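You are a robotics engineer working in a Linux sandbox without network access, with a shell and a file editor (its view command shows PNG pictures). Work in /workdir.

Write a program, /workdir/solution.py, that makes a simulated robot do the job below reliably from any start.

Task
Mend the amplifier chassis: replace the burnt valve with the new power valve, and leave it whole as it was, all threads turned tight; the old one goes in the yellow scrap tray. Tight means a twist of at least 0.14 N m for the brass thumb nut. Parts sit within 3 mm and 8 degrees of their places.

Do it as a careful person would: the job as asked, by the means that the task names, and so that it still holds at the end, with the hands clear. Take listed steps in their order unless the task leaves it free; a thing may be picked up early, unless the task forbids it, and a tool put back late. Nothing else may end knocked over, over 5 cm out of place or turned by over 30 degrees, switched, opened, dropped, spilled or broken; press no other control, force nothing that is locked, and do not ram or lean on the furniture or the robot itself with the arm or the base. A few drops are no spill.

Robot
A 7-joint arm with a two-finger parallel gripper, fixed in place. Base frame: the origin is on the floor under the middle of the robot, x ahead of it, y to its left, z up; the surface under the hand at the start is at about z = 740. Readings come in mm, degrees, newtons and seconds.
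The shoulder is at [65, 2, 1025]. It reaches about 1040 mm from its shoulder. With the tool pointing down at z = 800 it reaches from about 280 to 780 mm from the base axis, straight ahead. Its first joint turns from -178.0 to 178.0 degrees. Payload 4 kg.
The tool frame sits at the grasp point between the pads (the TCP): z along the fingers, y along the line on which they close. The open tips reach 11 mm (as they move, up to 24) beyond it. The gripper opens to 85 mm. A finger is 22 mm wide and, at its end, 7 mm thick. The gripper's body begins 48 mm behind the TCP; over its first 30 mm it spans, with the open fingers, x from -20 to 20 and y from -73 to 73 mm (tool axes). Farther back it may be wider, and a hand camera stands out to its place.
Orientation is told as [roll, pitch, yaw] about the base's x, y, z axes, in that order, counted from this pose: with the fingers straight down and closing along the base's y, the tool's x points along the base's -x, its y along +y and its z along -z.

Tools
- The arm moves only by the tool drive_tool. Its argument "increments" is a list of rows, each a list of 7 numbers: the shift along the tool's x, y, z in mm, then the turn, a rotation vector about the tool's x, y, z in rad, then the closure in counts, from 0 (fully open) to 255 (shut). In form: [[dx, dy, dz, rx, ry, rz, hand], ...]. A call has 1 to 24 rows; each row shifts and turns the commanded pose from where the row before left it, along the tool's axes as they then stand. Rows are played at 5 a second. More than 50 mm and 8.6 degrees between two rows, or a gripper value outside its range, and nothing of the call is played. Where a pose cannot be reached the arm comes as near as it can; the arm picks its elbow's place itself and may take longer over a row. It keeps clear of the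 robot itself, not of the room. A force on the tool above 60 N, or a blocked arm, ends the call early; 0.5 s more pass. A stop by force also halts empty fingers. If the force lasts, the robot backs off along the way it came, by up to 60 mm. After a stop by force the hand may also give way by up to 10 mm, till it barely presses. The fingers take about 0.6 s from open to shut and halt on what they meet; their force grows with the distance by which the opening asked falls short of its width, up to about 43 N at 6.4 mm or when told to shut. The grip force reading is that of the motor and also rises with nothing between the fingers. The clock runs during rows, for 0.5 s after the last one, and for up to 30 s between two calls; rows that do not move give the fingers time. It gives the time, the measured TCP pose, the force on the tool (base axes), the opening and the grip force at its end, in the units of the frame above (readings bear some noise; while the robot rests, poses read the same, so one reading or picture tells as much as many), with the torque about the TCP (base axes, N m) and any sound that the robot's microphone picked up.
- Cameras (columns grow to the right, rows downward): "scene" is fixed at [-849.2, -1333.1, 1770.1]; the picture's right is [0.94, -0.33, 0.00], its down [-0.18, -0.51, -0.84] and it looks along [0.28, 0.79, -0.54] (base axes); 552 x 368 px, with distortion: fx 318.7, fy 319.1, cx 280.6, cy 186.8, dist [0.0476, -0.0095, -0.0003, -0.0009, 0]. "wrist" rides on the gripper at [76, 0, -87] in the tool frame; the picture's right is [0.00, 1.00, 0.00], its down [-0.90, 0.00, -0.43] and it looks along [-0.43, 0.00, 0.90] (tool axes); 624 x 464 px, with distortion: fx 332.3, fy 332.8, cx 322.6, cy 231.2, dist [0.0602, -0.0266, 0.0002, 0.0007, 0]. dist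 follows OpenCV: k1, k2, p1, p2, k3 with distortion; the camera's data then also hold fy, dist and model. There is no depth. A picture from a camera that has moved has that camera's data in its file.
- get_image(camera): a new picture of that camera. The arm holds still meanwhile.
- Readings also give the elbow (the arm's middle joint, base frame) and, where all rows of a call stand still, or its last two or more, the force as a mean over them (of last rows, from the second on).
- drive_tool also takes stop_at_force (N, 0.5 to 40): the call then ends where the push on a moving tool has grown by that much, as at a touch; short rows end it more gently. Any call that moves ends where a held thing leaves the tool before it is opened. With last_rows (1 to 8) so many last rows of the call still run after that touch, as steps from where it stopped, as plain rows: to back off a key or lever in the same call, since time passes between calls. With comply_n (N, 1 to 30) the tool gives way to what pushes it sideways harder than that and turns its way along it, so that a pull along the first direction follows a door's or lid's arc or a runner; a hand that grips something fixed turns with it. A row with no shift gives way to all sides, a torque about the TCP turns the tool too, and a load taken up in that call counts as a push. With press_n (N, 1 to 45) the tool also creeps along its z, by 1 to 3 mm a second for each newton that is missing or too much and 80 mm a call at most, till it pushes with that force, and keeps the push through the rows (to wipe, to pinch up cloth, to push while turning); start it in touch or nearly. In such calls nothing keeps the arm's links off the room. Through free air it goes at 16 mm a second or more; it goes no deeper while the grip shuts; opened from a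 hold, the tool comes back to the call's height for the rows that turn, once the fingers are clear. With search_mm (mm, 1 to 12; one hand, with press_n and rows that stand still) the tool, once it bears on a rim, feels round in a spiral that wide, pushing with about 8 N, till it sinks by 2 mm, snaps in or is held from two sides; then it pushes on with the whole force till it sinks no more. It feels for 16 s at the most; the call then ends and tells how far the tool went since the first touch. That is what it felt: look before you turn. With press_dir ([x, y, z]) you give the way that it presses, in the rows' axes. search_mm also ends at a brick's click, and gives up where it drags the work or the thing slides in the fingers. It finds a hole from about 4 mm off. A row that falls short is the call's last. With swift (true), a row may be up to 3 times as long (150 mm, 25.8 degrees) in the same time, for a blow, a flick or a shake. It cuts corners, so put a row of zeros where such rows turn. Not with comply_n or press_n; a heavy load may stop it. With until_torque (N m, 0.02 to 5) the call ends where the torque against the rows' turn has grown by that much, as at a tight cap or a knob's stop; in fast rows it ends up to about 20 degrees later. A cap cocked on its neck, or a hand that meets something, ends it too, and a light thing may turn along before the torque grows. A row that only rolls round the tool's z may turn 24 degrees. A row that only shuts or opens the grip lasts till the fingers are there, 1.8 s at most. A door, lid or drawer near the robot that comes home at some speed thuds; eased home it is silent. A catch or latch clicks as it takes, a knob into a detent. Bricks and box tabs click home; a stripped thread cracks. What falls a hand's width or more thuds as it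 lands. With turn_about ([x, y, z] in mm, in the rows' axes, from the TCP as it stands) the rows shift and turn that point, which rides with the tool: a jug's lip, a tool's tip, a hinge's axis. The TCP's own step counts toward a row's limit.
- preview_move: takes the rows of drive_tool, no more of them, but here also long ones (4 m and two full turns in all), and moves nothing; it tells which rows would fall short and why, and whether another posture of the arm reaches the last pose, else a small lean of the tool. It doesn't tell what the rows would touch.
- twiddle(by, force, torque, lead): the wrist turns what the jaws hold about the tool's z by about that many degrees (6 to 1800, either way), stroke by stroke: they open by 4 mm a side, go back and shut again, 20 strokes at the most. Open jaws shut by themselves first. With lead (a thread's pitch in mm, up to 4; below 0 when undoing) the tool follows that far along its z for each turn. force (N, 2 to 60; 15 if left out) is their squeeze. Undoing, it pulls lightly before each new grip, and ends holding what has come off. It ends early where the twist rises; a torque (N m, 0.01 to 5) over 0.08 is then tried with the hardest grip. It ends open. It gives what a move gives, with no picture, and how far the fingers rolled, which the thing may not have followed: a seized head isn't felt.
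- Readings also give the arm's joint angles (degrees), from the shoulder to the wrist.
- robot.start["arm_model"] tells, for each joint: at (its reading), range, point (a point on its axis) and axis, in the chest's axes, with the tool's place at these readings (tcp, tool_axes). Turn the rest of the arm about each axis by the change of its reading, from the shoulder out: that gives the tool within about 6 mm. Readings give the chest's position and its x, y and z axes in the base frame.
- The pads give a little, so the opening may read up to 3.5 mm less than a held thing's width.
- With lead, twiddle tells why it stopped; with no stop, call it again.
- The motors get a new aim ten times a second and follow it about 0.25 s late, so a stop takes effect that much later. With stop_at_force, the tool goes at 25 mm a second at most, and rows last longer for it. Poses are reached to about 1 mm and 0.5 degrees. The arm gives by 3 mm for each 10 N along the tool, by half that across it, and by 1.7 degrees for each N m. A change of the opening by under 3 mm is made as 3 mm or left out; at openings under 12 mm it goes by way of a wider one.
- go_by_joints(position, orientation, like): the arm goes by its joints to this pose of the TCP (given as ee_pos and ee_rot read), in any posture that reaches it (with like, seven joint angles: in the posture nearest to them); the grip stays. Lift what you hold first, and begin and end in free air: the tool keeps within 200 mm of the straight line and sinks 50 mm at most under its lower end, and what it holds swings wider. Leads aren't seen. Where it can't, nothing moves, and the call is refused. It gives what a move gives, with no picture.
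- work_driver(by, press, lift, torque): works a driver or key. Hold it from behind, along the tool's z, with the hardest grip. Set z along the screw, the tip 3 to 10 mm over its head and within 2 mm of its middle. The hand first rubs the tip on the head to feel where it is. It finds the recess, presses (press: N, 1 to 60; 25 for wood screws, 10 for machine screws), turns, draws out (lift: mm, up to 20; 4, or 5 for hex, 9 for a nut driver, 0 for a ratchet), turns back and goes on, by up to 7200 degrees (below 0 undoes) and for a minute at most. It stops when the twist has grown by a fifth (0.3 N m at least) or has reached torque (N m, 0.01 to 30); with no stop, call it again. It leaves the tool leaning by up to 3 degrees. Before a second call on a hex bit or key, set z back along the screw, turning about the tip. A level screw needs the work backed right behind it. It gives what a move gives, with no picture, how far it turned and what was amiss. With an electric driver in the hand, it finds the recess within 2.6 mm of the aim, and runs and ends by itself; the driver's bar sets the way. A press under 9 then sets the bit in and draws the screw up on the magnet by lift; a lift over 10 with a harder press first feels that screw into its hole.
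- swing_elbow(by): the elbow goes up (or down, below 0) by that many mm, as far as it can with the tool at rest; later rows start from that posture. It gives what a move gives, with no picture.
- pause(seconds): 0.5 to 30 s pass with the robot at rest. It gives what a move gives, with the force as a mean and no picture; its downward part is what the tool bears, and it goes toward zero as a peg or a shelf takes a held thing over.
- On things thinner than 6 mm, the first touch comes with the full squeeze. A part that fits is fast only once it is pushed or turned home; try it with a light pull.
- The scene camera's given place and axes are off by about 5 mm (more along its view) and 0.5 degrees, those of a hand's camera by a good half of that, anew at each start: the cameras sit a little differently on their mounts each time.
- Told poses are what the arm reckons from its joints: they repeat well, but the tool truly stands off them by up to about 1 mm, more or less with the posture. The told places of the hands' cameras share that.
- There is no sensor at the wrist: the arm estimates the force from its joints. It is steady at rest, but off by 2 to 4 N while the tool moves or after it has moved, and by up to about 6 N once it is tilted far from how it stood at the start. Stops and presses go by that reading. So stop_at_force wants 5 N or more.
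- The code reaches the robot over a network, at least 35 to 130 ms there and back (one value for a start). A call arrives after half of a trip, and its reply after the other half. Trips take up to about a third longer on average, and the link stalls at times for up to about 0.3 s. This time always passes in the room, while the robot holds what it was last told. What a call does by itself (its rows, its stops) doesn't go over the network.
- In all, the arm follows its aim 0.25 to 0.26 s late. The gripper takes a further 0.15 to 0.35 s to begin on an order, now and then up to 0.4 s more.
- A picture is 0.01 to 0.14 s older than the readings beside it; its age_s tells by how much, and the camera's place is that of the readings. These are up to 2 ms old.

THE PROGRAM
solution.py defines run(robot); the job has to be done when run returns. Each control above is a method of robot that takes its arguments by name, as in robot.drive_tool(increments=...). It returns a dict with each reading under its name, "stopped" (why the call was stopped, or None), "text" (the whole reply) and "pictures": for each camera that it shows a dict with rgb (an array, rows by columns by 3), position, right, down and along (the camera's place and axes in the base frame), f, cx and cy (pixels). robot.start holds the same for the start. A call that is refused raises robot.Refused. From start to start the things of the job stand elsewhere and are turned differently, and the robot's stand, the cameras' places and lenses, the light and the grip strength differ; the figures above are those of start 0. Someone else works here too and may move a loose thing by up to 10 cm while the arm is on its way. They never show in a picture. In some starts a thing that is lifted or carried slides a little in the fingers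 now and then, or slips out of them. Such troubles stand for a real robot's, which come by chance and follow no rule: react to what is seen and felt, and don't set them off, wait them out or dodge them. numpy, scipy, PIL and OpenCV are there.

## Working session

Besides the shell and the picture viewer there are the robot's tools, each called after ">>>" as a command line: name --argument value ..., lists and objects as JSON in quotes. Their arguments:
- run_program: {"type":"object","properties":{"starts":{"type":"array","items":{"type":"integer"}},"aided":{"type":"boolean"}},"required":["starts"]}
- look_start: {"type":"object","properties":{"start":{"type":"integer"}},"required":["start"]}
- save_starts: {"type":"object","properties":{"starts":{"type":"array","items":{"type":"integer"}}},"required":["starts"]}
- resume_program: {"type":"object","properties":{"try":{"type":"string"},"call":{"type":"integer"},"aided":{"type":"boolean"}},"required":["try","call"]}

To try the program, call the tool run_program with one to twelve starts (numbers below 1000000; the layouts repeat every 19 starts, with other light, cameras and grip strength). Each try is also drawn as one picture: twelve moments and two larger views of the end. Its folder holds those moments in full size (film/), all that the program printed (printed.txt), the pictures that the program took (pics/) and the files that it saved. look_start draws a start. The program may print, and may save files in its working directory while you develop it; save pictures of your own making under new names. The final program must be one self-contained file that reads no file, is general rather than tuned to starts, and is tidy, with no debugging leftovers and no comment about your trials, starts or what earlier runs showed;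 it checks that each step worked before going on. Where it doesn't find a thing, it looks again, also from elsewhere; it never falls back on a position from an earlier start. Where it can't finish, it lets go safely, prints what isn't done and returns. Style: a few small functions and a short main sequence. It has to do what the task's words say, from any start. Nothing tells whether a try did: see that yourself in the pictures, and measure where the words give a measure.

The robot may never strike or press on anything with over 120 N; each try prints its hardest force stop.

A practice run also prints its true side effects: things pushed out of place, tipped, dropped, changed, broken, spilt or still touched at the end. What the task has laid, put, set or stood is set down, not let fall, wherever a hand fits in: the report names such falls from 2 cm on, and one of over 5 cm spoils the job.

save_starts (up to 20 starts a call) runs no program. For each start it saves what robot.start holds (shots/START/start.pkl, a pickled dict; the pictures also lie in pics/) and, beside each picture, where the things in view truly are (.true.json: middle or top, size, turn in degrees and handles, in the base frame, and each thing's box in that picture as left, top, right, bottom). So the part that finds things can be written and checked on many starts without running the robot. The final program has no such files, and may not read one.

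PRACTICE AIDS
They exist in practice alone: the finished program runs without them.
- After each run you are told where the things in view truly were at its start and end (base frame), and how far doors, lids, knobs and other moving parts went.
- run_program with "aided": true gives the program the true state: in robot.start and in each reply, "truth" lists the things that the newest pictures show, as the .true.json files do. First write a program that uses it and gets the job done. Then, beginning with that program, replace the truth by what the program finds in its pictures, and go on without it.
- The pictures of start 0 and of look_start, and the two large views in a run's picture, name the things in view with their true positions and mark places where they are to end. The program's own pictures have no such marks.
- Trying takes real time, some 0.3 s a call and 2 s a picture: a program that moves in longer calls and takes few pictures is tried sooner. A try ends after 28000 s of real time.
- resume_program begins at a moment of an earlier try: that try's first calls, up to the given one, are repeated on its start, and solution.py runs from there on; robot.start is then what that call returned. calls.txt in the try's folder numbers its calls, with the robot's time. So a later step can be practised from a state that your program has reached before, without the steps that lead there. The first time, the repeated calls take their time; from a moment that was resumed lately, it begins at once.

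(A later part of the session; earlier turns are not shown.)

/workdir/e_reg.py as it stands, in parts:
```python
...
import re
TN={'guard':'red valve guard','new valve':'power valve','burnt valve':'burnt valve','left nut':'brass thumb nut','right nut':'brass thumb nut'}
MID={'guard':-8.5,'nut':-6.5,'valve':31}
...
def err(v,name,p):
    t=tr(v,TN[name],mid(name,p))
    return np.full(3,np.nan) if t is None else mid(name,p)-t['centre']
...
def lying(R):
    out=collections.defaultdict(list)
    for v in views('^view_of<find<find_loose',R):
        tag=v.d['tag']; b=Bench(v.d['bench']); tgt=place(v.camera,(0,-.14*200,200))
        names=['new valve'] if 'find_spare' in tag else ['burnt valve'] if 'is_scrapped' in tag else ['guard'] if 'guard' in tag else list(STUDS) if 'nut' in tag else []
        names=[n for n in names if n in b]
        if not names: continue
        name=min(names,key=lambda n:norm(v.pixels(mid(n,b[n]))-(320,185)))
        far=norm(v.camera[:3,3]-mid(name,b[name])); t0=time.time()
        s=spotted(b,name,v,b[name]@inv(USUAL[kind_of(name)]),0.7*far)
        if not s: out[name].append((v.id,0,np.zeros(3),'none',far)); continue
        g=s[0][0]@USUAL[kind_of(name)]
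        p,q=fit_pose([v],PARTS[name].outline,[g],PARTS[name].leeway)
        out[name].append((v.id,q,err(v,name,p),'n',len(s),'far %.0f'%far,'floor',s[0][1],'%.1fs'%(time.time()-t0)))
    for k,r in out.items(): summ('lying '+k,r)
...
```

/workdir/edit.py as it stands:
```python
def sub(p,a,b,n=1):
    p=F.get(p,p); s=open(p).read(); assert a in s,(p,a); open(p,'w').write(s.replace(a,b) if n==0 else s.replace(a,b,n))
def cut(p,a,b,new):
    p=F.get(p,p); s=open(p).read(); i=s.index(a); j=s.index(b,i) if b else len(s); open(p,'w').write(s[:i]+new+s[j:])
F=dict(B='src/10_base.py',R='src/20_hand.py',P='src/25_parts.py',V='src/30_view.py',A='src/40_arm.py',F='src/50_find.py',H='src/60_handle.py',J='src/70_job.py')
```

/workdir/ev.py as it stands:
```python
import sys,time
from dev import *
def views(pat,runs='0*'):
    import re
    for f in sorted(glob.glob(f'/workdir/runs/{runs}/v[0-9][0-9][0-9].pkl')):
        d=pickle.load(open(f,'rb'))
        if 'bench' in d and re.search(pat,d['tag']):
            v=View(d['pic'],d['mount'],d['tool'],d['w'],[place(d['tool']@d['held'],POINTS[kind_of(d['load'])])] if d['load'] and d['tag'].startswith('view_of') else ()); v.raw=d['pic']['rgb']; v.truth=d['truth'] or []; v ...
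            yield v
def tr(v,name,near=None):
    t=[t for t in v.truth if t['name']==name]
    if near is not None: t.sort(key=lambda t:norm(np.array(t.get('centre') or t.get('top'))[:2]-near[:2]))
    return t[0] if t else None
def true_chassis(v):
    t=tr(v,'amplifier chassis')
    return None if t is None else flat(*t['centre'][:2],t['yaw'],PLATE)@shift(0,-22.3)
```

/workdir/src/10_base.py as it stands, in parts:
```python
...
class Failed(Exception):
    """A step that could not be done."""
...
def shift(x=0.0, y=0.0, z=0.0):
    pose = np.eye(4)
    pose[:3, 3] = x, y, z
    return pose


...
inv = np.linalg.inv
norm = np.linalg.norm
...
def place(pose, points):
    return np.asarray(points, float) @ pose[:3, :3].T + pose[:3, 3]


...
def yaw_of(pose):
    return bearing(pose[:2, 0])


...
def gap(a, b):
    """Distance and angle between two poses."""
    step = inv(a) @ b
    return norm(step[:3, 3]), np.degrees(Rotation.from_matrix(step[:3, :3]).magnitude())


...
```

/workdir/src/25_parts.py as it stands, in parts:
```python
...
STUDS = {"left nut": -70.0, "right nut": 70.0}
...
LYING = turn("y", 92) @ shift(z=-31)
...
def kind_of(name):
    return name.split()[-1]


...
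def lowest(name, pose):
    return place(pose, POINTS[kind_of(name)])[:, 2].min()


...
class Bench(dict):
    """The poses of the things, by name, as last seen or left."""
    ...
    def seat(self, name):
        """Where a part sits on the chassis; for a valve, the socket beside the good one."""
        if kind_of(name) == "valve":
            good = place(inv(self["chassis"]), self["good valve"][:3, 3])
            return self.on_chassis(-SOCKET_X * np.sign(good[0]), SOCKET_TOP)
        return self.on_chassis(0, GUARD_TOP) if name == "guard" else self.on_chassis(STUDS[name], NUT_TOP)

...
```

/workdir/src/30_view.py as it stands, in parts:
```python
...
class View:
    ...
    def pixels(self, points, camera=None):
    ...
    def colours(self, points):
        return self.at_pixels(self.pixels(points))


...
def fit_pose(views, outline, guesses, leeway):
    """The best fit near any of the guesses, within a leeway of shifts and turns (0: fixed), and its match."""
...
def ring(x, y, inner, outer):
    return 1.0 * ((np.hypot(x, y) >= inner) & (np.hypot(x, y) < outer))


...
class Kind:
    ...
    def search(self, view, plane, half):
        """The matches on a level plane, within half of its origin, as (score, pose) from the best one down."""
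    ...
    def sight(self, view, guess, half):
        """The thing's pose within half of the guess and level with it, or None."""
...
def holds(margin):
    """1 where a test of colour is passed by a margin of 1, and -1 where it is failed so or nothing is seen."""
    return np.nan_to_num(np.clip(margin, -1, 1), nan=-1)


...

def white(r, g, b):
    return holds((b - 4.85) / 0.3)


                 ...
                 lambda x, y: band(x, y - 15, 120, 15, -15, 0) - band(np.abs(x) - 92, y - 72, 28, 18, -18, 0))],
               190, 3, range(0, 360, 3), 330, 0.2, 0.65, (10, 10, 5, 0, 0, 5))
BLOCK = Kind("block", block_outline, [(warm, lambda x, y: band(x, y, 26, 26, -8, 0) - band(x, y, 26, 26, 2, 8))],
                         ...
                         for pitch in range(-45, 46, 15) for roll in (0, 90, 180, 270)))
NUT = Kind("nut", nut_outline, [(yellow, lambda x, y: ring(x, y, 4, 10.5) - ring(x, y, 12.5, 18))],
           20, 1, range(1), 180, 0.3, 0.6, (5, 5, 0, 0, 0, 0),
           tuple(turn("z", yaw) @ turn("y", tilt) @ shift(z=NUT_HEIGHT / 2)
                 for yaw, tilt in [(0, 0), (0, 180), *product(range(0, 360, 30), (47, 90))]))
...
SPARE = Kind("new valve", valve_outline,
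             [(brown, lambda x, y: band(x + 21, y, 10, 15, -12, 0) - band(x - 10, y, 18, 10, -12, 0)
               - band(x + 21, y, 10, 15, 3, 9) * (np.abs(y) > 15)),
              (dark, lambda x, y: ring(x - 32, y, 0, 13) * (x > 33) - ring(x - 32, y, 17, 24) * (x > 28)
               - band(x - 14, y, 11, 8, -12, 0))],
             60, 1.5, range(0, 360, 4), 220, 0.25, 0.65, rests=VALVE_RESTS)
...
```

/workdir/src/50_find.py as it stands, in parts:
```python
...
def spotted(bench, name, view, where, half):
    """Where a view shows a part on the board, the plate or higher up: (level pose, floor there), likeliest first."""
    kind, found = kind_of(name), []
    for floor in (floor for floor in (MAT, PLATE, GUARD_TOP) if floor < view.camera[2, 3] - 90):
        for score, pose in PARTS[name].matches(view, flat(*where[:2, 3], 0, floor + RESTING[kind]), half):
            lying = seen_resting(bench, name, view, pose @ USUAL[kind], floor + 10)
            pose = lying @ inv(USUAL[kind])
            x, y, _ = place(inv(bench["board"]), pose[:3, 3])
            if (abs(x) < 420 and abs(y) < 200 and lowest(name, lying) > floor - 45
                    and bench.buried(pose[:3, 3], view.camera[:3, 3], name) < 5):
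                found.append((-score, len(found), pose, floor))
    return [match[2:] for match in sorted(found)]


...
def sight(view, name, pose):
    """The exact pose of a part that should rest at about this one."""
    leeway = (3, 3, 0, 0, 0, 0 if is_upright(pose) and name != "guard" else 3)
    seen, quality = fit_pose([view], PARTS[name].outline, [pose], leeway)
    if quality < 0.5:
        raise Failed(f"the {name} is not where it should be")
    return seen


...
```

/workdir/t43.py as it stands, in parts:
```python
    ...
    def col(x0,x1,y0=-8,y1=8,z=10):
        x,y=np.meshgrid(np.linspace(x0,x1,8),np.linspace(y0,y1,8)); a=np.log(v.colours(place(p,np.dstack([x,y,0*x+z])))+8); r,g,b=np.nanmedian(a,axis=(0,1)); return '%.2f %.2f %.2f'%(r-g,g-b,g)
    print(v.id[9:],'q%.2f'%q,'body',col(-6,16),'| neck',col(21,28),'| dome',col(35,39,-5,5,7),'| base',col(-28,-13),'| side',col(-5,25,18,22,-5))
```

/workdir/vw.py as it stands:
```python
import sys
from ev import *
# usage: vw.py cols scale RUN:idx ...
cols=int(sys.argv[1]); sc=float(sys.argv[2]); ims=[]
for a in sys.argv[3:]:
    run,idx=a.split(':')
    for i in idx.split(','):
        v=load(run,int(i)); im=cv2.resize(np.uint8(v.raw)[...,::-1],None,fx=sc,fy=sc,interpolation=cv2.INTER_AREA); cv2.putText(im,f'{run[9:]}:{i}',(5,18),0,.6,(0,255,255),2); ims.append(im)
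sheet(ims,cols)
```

View /workdir/pics/a.png

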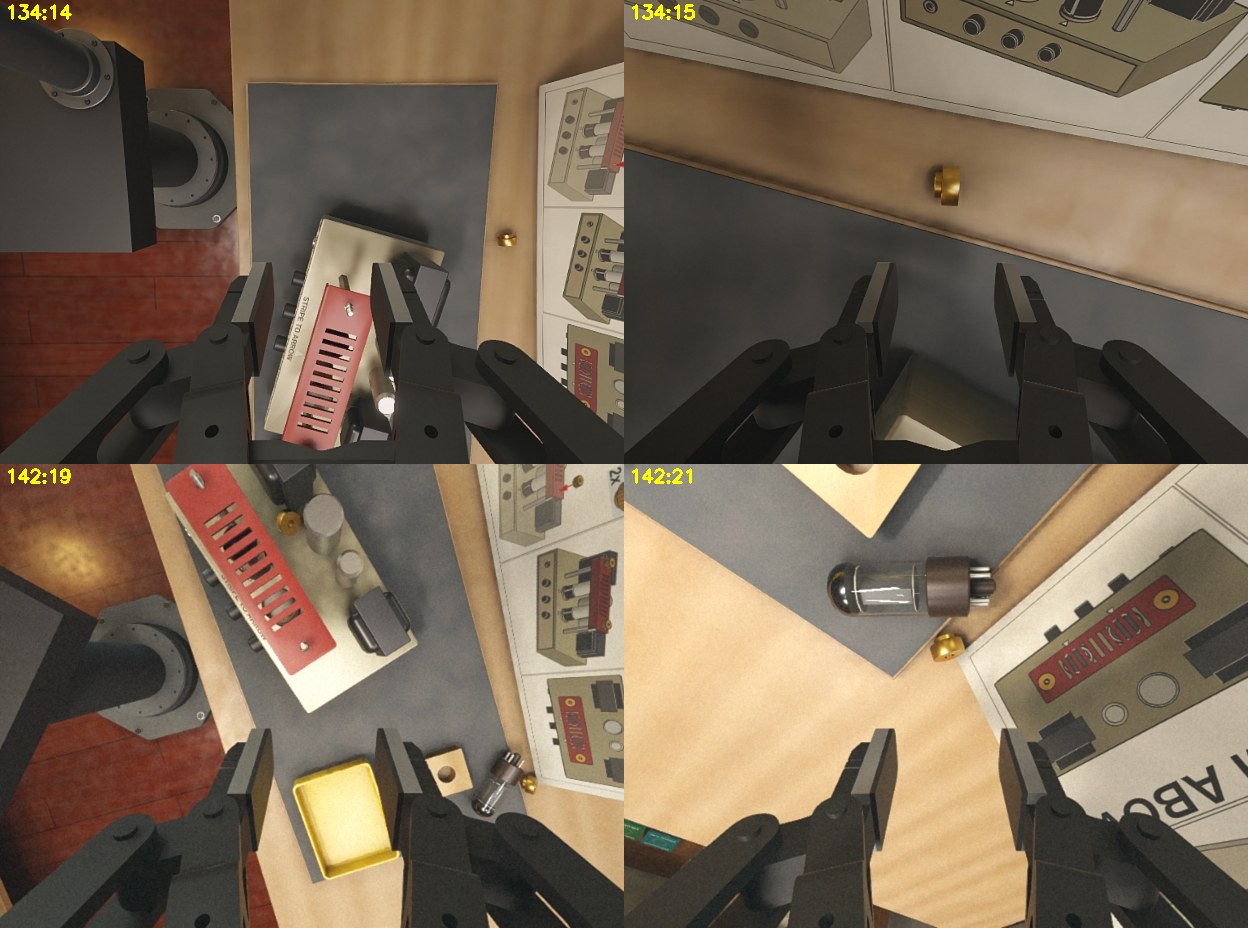

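```bash
cd /workdir && cat > p1.py <<'E'
from edit import *
sub('V','''def white(r, g, b):''','''def brassy(r, g, b):
    return holds((g - b + 1.2 * np.clip(g - 5.2, 0, None) - 0.42) / 0.1)


def white(r, g, b):''')
sub('V','''[(yellow, lambda x, y: ring(x, y, 4, 10.5) - ring(x, y, 12.5, 18))],
           20, 1, range(1), 180, 0.3, 0.6,''','''[(brassy, lambda x, y: ring(x, y, 3.5, 9) - ring(x, y, 13, 17))],
           20, 1, range(1), 180, 0.45, 0.68,''')
sub('V',"330, 0.2, 0.65,","330, 0.2, 0.72,")
sub('F','''    kind, found = kind_of(name), []
''','''    kind, found = kind_of(name), []
    twins = [pose for other, pose in bench.items() if other != name and kind_of(other) == kind]
''')
sub('F','''            if (abs(x) < 420 and abs(y) < 200 and lowest(name, lying) > floor - 45
''','''            if (abs(x) < 420 and abs(y) < 200 and lowest(name, lying) > floor - 45
                    and all(gap(lying, twin)[0] > 14 for twin in twins)
''')
sub('F',"    if quality < 0.5:\n        raise Failed(f\"the {name} is not where","    if quality < 0.6:\n        raise Failed(f\"the {name} is not where")
E
python3 p1.py; (OMP_NUM_THREADS=1 python3 e_land.py nut 2>&1 | grep -v Warn > o1.txt &  OMP_NUM_THREADS=1 python3 e_reg.py '02*' calib lying 2>&1 | grep -v Warn > o2.txt; wait); cat o1.txt o2.txt
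```

```text
126:16 left  z900 t0 far262 rank 0/4 dz6 | floor 893 q[np.float64(0.94)] t0 err [ 0.8  0.2 -0.5] 1s
126:21 right z756 t0 far403 rank 0/10 dz7 | floor 750 q[np.float64(1.0)] t0 err [0.  0.6 0.5] 0s
126:26 right z760 t90 far412 rank 0/9 dz3 | floor 750 q[np.float64(0.45), np.float64(0.92)] t89 err [0.4 0.9 0.8] 2s
133:12 left  z812 t0 far351 rank 0/7 dz6 | floor 805 q[np.float64(0.94)] t0 err [ 0.2  1.3 -0.5] 1s
133:17 right z756 t0 far407 rank 0/9 dz7 | floor 750 q[np.float64(0.96)] t0 err [0.7 0.9 0.5] 1s
134:14 left  z750 t90 far481 rank 0/2 dz3 | close: none 1s
134:19 right z900 t0 far269 rank 0/9 dz6 | floor 893 q[np.float64(0.96)] t0 err [ 1.5 -0.2 -0.5] 1s
135:12 left  z868 t0 far298 rank 0/6 dz8 | floor 893 q[np.float64(0.98)] t0 err [0.4 1.8 1.5] 1s
136:16 right z756 t0 far403 rank 0/12 dz7 | floor 750 q[np.float64(0.98)] t0 err [-0.7 -0.   0.5] 1s
137:12 left  z756 t0 far410 rank 0/5 dz7 | floor 750 q[np.float64(0.96)] t0 err [-1.3 -0.2  0.5] 0s
137:17 left  z756 t0 far412 rank 0/7 dz7 | floor 750 q[np.float64(0.96)] t0 err [-1.1 -0.4  0.5] 0s
137:23 right z756 t0 far409 rank 0/13 dz7 | floor 750 q[np.float64(0.98)] t0 err [-1.1 -0.7  0.5] 1s
137:28 right z812 t0 far352 rank 1/9 dz6 | floor 805 q[np.float64(1.0)] t0 err [-1.2 -0.3 -0.5] 0s
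138:16 left  z756 t0 far413 rank 0/5 dz7 | floor 750 q[np.float64(0.96)] t0 err [-1.4  0.6  0.5] 0s
138:22 right z903 t37 far271 rank 0/5 dz3 | floor 893 q[np.float64(0.63), np.float64(0.9)] t34 err [-1.4  1.2 -1. ] 3s
139:14 left  z812 t180 far351 rank 0/7 dz6 | floor 805 q[np.float64(0.98)] t0 err [ 0.6  0.3 -0.5] 0s
139:19 right z759 t47 far408 rank 0/9 dz4 | floor 750 q[np.float64(0.77), np.float64(0.95)] t48 err [ 0.1 -0.9  0.6] 2s
141:16 right z756 t0 far402 rank 0/15 dz7 | floor 750 q[np.float64(1.0)] t0 err [ 1.6 -0.2  0.5] 1s
141:21 right z816 t90 far347 rank 0/10 dz2 | floor 805 q[np.float64(0.56), np.float64(0.94)] t90 err [ 1.9  0.3 -0.2] 2s
142:14 left  z815 t47 far349 rank 0/18 dz3 | floor 805 q[np.float64(0.71), np.float64(0.56)] None 23s
142:19 right z749 t47 far518 rank 0/13 dz14 | floor 750 q[np.float64(0.56), np.float64(0.92)] t48 err [0.1 0.4 0.6] 2s
144:14 left  z756 t0 far407 rank 0/8 dz7 | floor 750 q[np.float64(0.96)] t0 err [ 0.4 -3.1  0.5] 0s
144:23 right z756 t0 far408 rank 0/9 dz7 | floor 750 q[np.float64(1.0)] t0 err [-0.8 -2.7  0.5] 0s
144:28 right z906 t0 far258 rank 0/8 dz0 | floor 893 q[np.float64(0.98)] t0 err [ 0.8 -2.9 -6.5] 0s
146:14 left  z900 t0 far265 rank 0/1 dz6 | floor 893 q[np.float64(0.94)] t0 err [-0.2  0.3 -0.5] 0s
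146:19 right z760 t90 far406 rank 0/14 dz3 | floor 750 q[np.float64(0.59), np.float64(0.96)] t90 err [0.6 0.4 0.8] 1s
calib 180 q min 0.00 p10 0.78 med 0.95 xy err med 1.3 max 3.2 z med -0.2 max 0.2
     020_start116:005 q0.00 [0. 0. 0.]
     020_start121:006 q0.00 [0. 0. 0.]
     020_start121:007 q0.00 [0. 0. 0.]
     020_start123:006 q0.00 [0. 0. 0.]
     020_start123:007 q0.00 [0. 0. 0.]
     020_start124:007 q0.00 [0. 0. 0.]
     020_start126:003 q0.00 [0. 0. 0.]
     020_start126:007 q0.00 [0. 0. 0.]
     021_start134:006 q0.00 [0. 0. 0.]
     021_start135:005 q0.00 [0. 0. 0.]
     021_start136:006 q0.00 [0. 0. 0.]
     021_start138:006 q0.00 [0. 0. 0.]
     021_start141:007 q0.00 [0. 0. 0.]
     021_start144:003 q0.00 [0. 0. 0.]
     021_start144:007 q0.00 [0. 0. 0.]
lying right nut 12 q min 0.92 p10 0.93 med 0.96 xy err med 1.3 max 2.5 z med 0.5 max 0.5
lying burnt valve 33 q min 0.73 p10 0.79 med 0.85 xy err med 1.1 max 2.8 z med 0.1 max 0.1
lying guard 30 q min 0.00 p10 0.29 med 0.95 xy err med 1.5 max 197.3 z med -0.5 max 128.5
     020_start124:060 q0.00 [0. 0. 0.] none 258.59690972209677
     020_start124:061 q0.82 [-0.08  2.91 -6.5 ] n 6 far 409 floor 750.0 3.1s
     020_start124:062 q0.60 [ 2.2   0.47 -6.5 ] n 14 far 316 floor 750.0 2.3s
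     020_start124:064 q0.66 [ 1.02  1.95 -6.5 ] n 14 far 259 floor 750.0 2.0s
     020_start124:066 q0.70 [ 0.5   1.31 -6.5 ] n 14 far 259 floor 750.0 2.0s
     021_start139:028 q0.21 [137.47  28.26 -14.5 ] n 5 far 255 floor 750.0 1.7s
     021_start139:029 q0.29 [ -99.73 -170.23  128.5 ] n 15 far 407 floor 893.0 2.3s
     021_start139:030 q0.40 [  8.49  13.6  -14.5 ] n 10 far 276 floor 750.0 1.8s
     021_start139:031 q0.25 [  8.6   10.37 -14.5 ] n 15 far 406 floor 750.0 2.5s
     021_start139:032 q0.42 [-19.54 -13.36 -14.5 ] n 16 far 430 floor 750.0 2.6s
lying left nut 13 q min 0.92 p10 0.94 med 0.96 xy err med 1.3 max 2.6 z med 0.5 max 0.5
lying new valve 56 q min 0.34 p10 0.73 med 0.84 xy err med 1.2 max 150.9 z med 0.1 max 4.0
     020_start132:009 q0.65 [2.7  0.23 0.04] n 3 far 188 floor 750.0 2.7s
     021_start138:035 q0.34 [-41.    56.48   0.14] n 17 far 226 floor 750.0 2.7s
     021_start146:010 q0.38 [-74.81 130.99   4.04] n 2 far 163 floor 750.0 1.3s
```

```bash
cd /workdir && cat > t46.py <<'E'
from e_reg import *
cnt=collections.defaultdict(lambda:[0,0,0]); bad=[]
for v in views('calibrate','02*'):
    b=Bench(v.d['bench'])
    for n in STUDS:
        c=v.pixels(b.seat(n)[:3,3])
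        p=NUT.sight(v,b.seat(n),18); p2,q=fit_pose([v],nut_outline,[b.seat(n)],(6,6,0,0,0,0))
        k=cnt[v.id[:-4]]; k[0]+=p is not None; k[1]+=q>.72
        if q>.72 and p is not None and gap(p,p2)[0]>.5: k[2]+=1; bad.append((v.id,q,gap(p,p2)[0]))
        if q>.72 and p is None: print(v.id,n,'q%.2f'%q,err(v,n,p2),'moved %.1f'%gap(p2,b.seat(n))[0])
print(dict(cnt),bad)
E
python3 t46.py 2>/dev/null; python3 vw.py 2 1 021_start138:35 021_start146:10
```

```text
020_start116:005 left nut q0.87 [ 5.6   0.55 -0.5 ] moved 6.9
020_start118:006 left nut q0.92 [-0.95  0.36 -0.5 ] moved 4.8
020_start121:006 left nut q1.00 [ 3.82  0.53 -0.5 ] moved 6.4
020_start121:007 right nut q0.97 [ 4.92 -1.09 -0.5 ] moved 5.8
020_start123:006 right nut q0.95 [-1.13 -2.28 -0.5 ] moved 4.9
020_start123:007 right nut q0.96 [-2.51  2.47 -0.5 ] moved 0.6
020_start124:007 left nut q0.99 [-1.34  0.08 -0.5 ] moved 1.6
020_start126:003 right nut q0.93 [-3.89  2.17 -0.5 ] moved 0.9
020_start126:007 right nut q0.97 [-4.81  1.58 -0.5 ] moved 0.9
020_start132:005 right nut q0.95 [ 0.16  0.21 -0.5 ] moved 3.2
021_start134:006 right nut q0.95 [-3.65  0.21 -0.5 ] moved 4.9
021_start135:005 left nut q0.81 [-3.67  2.07 -0.5 ] moved 1.2
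021_start136:006 right nut q0.94 [-2.99 -2.18 -0.5 ] moved 1.7
021_start136:007 right nut q0.80 [-1.7  -2.32 -0.5 ] moved 1.3
021_start137:006 left nut q0.87 [-2.56 -0.63 -0.5 ] moved 1.5
021_start138:006 left nut q0.88 [-0.35  0.9  -0.5 ] moved 2.3
021_start139:006 left nut q0.77 [-2.86 -0.1  -0.5 ] moved 1.2
021_start141:007 right nut q0.90 [ 7.85  1.22 -0.5 ] moved 3.3
021_start144:003 right nut q0.89 [-1.37 -0.57 -0.5 ] moved 0.3
021_start144:006 right nut q0.95 [ 3.62 -4.94 -0.5 ] moved 6.4
021_start144:007 left nut q0.96 [ 0.1  -5.03 -0.5 ] moved 5.0
{'020_start116': [7, np.int64(8), 0], '020_start118': [8, np.int64(9), 0], '020_start119': [10, np.int64(10), 0], '020_start121': [7, np.int64(9), 0], '020_start123': [6, np.int64(7), 0], '020_start124': [8, np.int64(9), 0], '020_start125': [8, np.int64(8), 0], '020_start126': [7, np.int64(5), 0], '020_start128': [8, np.int64(8), 0], '020_start129': [9, np.int64(9), 0], '020_start130': [10, np.int64(9), 0], '020_start132': [8, np.int64(9), 0], '021_start126': [9, np.int64(5), 0], '021_start133': [8, np.int64(8), 0], '021_start134': [7, np.int64(8), 0], '021_start135': [7, np.int64(8), 0], '021_start136': [7, np.int64(9), 0], '021_start137': [8, np.int64(9), 0], '021_start138': [8, np.int64(8), 0], '021_start139': [8, np.int64(9), 0], '021_start141': [9, np.int64(10), 0], '021_start142': [8, np.int64(8), 0], '021_start144': [6, np.int64(8), 0], '021_start146': [8, np.int64(7), 0]} []
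```

View /workdir/pics/a.png

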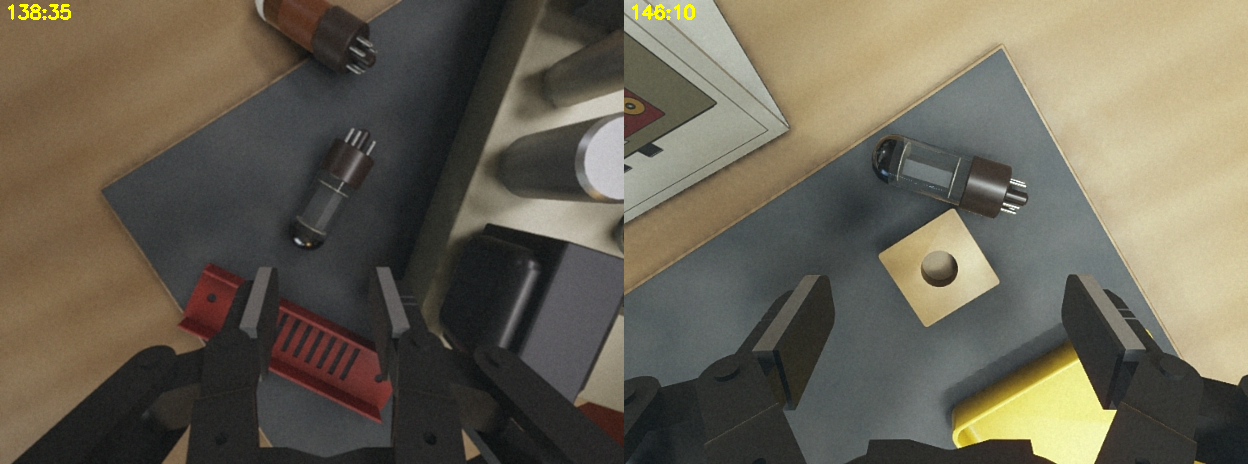

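```bash
cd /workdir && cat > t47.py <<'E'
from e_reg import *
import dataclasses
for v in views('^view_of<find<find_loose','021_start1[34][86]'):
    if v.id[9:] not in('138:035','146:010'): continue
    t=tr(v,'power valve'); c=np.array(t['centre']); b=Bench(v.d['bench'])
    print(v.id,c,[ (round(s,2),(p[:3,3]-c).round()) for s,p in islice(SPARE.search(v,shift(*c),150),5)])
    for k in (0,1):
        K=dataclasses.replace(SPARE,cues=SPARE.cues[k:k+1]); print('  cue',k,next(K.search(v,shift(*c),5))[0])
    print('  spotted',[((p[:3,3]-c).round(),f) for p,f in spotted(b,'new valve',v,shift(*c),150)[:4]])
    print({n:p[:3,3].round() for n,p in b.items()})
E
python3 t47.py 2>/dev/null
```

```text
021_start138:035 [ 544. -124.  841.] [(np.float64(0.49), array([147.,  93.,   0.])), (np.float64(0.37), array([-30.,  84.,   0.])), (np.float64(0.34), array([150., 122.,   0.])), (np.float64(0.26), array([141., 110.,   0.])), (np.float64(0.25), array([150., 136.,   0.]))]
  cue 0 2.60770320892334e-08
  cue 1 0.08518210798501968
  spotted [(array([103., 140., -76.]), 750.0), (array([ 59., 143.,  33.]), 893.0), (array([160.,  75., -48.]), 805.0), (array([161., 105., -48.]), 805.0)]
{'board': array([ 584., -145.,  750.]), 'chassis': array([ 563., -143.,  805.]), 'good valve': array([ 544., -123.,  810.]), 'tray': array([ 513., -368.,  770.]), 'block': array([ 646., -350.,  766.]), 'left nut': array([499.,  18., 763.]), 'right nut': array([ 606., -185.,  910.]), 'guard': array([565.,  90., 768.]), 'burnt valve': array([754., -58., 763.]), 'new valve': array([668., -11., 767.])}
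021_start146:010 [ 392. -443.  841.] [(np.float64(0.0), array([-150., -150.,    0.])), (np.float64(0.0), array([-135., -150.,    0.])), (np.float64(0.0), array([-120., -150.,    0.])), (np.float64(0.0), array([-105., -150.,    0.])), (np.float64(0.0), array([ -90., -150.,    0.]))]
  cue 0 2.60770320892334e-08
  cue 1 0.0
  spotted []
{'board': array([ 305., -596.,  750.]), 'chassis': array([ 370., -460.,  805.]), 'guard': array([ 370., -460.,  893.]), 'left nut': array([ 426., -417.,  906.]), 'right nut': array([ 315., -502.,  906.]), 'good valve': array([ 393., -443.,  810.]), 'burnt valve': array([ 348., -477.,  810.]), 'tray': array([ 101., -706.,  770.]), 'block': array([ 210., -787.,  766.]), 'new valve': array([ 210., -787.,  766.])}
```

```bash
cd /workdir && cat > t47.py <<'E'
from e_reg import *
import dataclasses
for v in views('^view_of<find<find_loose','021_start1[34][86]'):
    if v.id[9:] not in('138:035','146:010'): continue
    print([(t['name'],t.get('centre')) for t in v.truth if 'valve' in t['name']])
    px={'138:035':(333,187),'146:010':(325,178)}[v.id[9:]]
    ray=v.camera[:3,:3]@np.r_[(np.array(px)-v.centre)/v.focal,1]; c=v.camera[:3,3]+ray*(765-v.camera[2,3])/ray[2]
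    b=Bench(v.d['bench'])
    print(v.id,c,[ (round(s,2),(p[:3,3]-c).round(),yaw_of(p).round()) for s,p in islice(SPARE.search(v,shift(*c),150),5)])
    for k in (0,1):
        K=dataclasses.replace(SPARE,cues=SPARE.cues[k:k+1]); print('  cue',k,next(K.search(v,shift(*c),5))[0])
    print('  spotted',[((p[:3,3]-c).round(),f) for p,f in spotted(b,'new valve',v,shift(*c),150)[:4]])
    s,p=next(SPARE.search(v,shift(*c),8)); p,q=fit_pose([v],SPARE.outline,[p@LYING],SPARE.leeway); print(s,q); p=p@inv(LYING)
    def col(x0,x1,y0=-8,y1=8,z=10):
        x,y=np.meshgrid(np.linspace(x0,x1,8),np.linspace(y0,y1,8)); a=np.log(v.colours(place(p,np.dstack([x,y,0*x+z])))+8); r,g,b=np.nanmedian(a,axis=(0,1)); return '%.2f %.2f %.2f'%(r-g,g-b,g)
    print('body',col(-6,16),'| dome',col(35,39,-5,5,7),'| base',col(-28,-13),'| side',col(-5,25,18,22,-5))
E
python3 t47.py 2>/dev/null
```

```text
[('red valve guard', [565.0, 90.0, 759.0]), ('power valve', [544.0, -124.0, 841.0]), ('power valve', [648.0, 13.0, 765.0]), ('burnt valve', [742.0, -29.0, 762.0])]
021_start138:035 [648.2   12.15 765.  ] [(np.float64(0.53), array([-46.,  57.,   0.]), np.float64(-32.0)), (np.float64(0.48), array([-20.,  74.,   0.]), np.float64(-88.0)), (np.float64(0.47), array([0., 3., 0.]), np.float64(116.0)), (np.float64(0.33), array([-57.,  45.,   0.]), np.float64(-16.0)), (np.float64(0.31), array([-20., -21.,   0.]), np.float64(-176.0))]
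  cue 0 0.470170259475708
  cue 1 0.539730429649353
  spotted [(array([-46.,  57.,   0.]), 750.0), (array([-19.,  73.,   0.]), 750.0), (array([-0.,  3.,  0.]), 750.0), (array([-46.,   7., 109.]), 893.0)]
0.4691943824291229 0.8055555555555556
body -0.02 0.00 4.32 | dome 0.05 0.10 4.11 | base 0.10 0.04 4.05 | side -0.03 -0.00 4.14
[('red valve guard', [370.0, -460.0, 885.0]), ('power valve', [392.0, -443.0, 841.0]), ('power valve', [215.0, -837.0, 765.0]), ('burnt valve', [348.0, -477.0, 841.0])]
021_start146:010 [ 215.98 -835.54  765.  ] [(np.float64(0.34), array([-78., 134.,   0.]), np.float64(-72.0)), (np.float64(0.31), array([0., 0., 0.]), np.float64(0.0)), (np.float64(0.25), array([-68., 146.,   0.]), np.float64(-36.0)), (np.float64(0.22), array([-90., 124.,   0.]), np.float64(-80.0)), (np.float64(0.18), array([-14.,  18.,   0.]), np.float64(68.0))]
  cue 0 0.3055060803890228
  cue 1 0.6421602368354797
  spotted [(array([-76., 130.,   4.]), 750.0), (array([0., 0., 0.]), 750.0)]
0.3055060803890228 0.9027777777777778
body -0.07 0.02 4.69 | dome -0.06 0.03 4.01 | base 0.06 0.07 4.37 | side -0.08 -0.01 4.42
```

```bash
cd /workdir && cat > t48.py <<'E'
from e_reg import *
import dataclasses
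def balance(v):
    a=np.log(v.rgb+8); tint=a-a[...,1:2]; grey=np.abs(tint).max(-1)<0.13
    return np.median(tint[grey],axis=0)
seen=set(); data=[]
for v in views('^view_of<(find<find_loose|record)','02*'):
    for t in v.truth:
        if t['name']=='power valve' and t['centre'][2]<770 and abs(t['tilt']-90)<5:
            c=np.array(t['centre']); px=v.pixels(c)
            if not(120<px[0]<500 and 60<px[1]<235): continue
            far=norm(v.camera[:3,3]-c); key=(v.id[:-4],far>300)
            if key in seen: continue
            seen.add(key); data.append((v,c,far))
pickle.dump([(v.id,c,far) for v,c,far in data],open('sp.pkl','wb'))
def br2(r,g,b): return holds(np.minimum((0.13-np.abs(r-g-0.2))/0.05,(r-2*g+b+0.04)/0.04))
K2=dataclasses.replace(SPARE,cues=[(br2,SPARE.cues[0][1]),SPARE.cues[1]])
def rank(K,v,c):
    m=list(islice(K.search(v,shift(*c),200),8)); i=next((i for i,(s,p) in enumerate(m) if norm(p[:3,3]-c)<8),None)
    return 'None' if i is None else '%d %.2f/%.2f'%(i,m[i][0],m[1 if i==0 else 0][0])
for v,c,far in data:
    s,p=next(SPARE.search(v,shift(*c),8)); p,q=fit_pose([v],SPARE.outline,[p@LYING],SPARE.leeway); p=p@inv(LYING)
    def col(x0,x1,y0=-8,y1=8,z=10):
        x,y=np.meshgrid(np.linspace(x0,x1,8),np.linspace(y0,y1,8)); a=np.log(v.colours(place(p,np.dstack([x,y,0*x+z])))+8); r,g,b=np.nanmedian(a,axis=(0,1)); return '%5.2f %5.2f'%(r-g,g-b)
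    t=balance(v); o=f'{v.id[9:]} {far:.0f} tint {t[0]:5.2f} {-t[2]:5.2f} | old {rank(SPARE,v,c)}'
    v.rgb=np.float32((v.rgb+8)/np.exp(t)-8)
    print(o,'| base',col(-28,-13),'side',col(-5,25,18,22,-5),'| new',rank(K2,v,c),flush=True)
E
python3 t48.py 2>/dev/null
```

```text
119:009 229 tint -0.01  0.00 | old 0 0.72/0.36 | base  0.13  0.07 side -0.02 -0.02 | new 0 0.74/0.35
123:009 228 tint  0.01  0.02 | old 0 0.69/0.35 | base  0.16  0.08 side -0.00 -0.01 | new 0 0.70/0.31
125:009 233 tint  0.03  0.01 | old 0 0.68/0.28 | base  0.10  0.05 side -0.01 -0.01 | new 0 0.72/0.31
126:009 225 tint  0.04  0.04 | old 0 0.65/0.38 | base  0.14  0.07 side -0.01 -0.00 | new 0 0.69/0.38
128:009 237 tint  0.04  0.06 | old 0 0.75/0.23 | base  0.12  0.05 side -0.00 -0.00 | new 0 0.77/0.26
129:009 226 tint  0.04  0.03 | old 0 0.58/0.32 | base  0.05  0.02 side  0.00 -0.00 | new 0 0.57/0.32
130:009 232 tint -0.02  0.01 | old 0 0.75/0.36 | base  0.17  0.08 side -0.01 -0.01 | new 0 0.87/0.47
132:009 231 tint  0.05  0.06 | old 0 0.81/0.24 | base  0.16  0.10 side -0.00  0.02 | new 0 0.82/0.27
132:010 309 tint  0.06  0.06 | old 0 0.76/0.28 | base  0.14  0.07 side -0.01 -0.01 | new 0 0.79/0.30
126:009 225 tint  0.04  0.05 | old 0 0.64/0.36 | base  0.15  0.06 side -0.00 -0.01 | new 0 0.67/0.38
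126:012 450 tint  0.05  0.05 | old 0 0.62/0.49 | base  0.15  0.09 side -0.02 -0.01 | new 0 0.66/0.50
133:033 411 tint  0.03  0.05 | old 0 0.63/0.54 | base  0.15  0.08 side -0.05 -0.04 | new 0 0.63/0.49
133:034 219 tint  0.03  0.05 | old 0 0.73/0.64 | base  0.12  0.06 side -0.03 -0.03 | new 0 0.73/0.50
134:009 228 tint  0.03  0.04 | old 0 0.73/0.32 | base  0.13  0.06 side  0.14  0.31 | new 0 0.73/0.31
136:009 223 tint  0.09  0.10 | old 0 0.78/0.29 | base  0.13  0.04 side  0.00 -0.01 | new 0 0.87/0.33
136:011 354 tint  0.09  0.10 | old 0 0.68/0.32 | base  0.16  0.05 side -0.01 -0.00 | new 0 0.77/0.31
138:009 234 tint -0.01 -0.01 | old 0 0.65/0.44 | base  0.12  0.07 side -0.01 -0.02 | new 0 0.66/0.44
139:009 225 tint  0.01 -0.01 | old 0 0.59/0.36 | base  0.09  0.05 side -0.02 -0.01 | new 0 0.64/0.30
139:011 338 tint  0.03 -0.00 | old 0 0.70/0.30 | base  0.10  0.05 side -0.02 -0.03 | new 0 0.71/0.30
141:009 220 tint  0.03  0.05 | old 0 0.73/0.29 | base  0.13  0.06 side -0.01 -0.02 | new 0 0.75/0.29
141:011 348 tint  0.04  0.06 | old 0 0.73/0.50 | base  0.13  0.07 side  0.02  0.01 | new 0 0.73/0.35
142:009 228 tint  0.03  0.06 | old 0 0.70/0.33 | base  0.15  0.07 side  0.01 -0.01 | new 0 0.74/0.28
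144:009 234 tint -0.01 -0.02 | old 0 0.66/0.37 | base  0.14  0.07 side -0.02 -0.02 | new 0 0.80/0.39
144:020 597 tint  0.01  0.00 | old 1 0.44/0.49 | base  0.07  0.01 side -0.04 -0.04 | new 0 0.50/0.35
146:009 228 tint -0.06  0.01 | old 0 0.42/0.21 | base  0.13  0.06 side -0.02  0.01 | new 0 0.85/0.31
```

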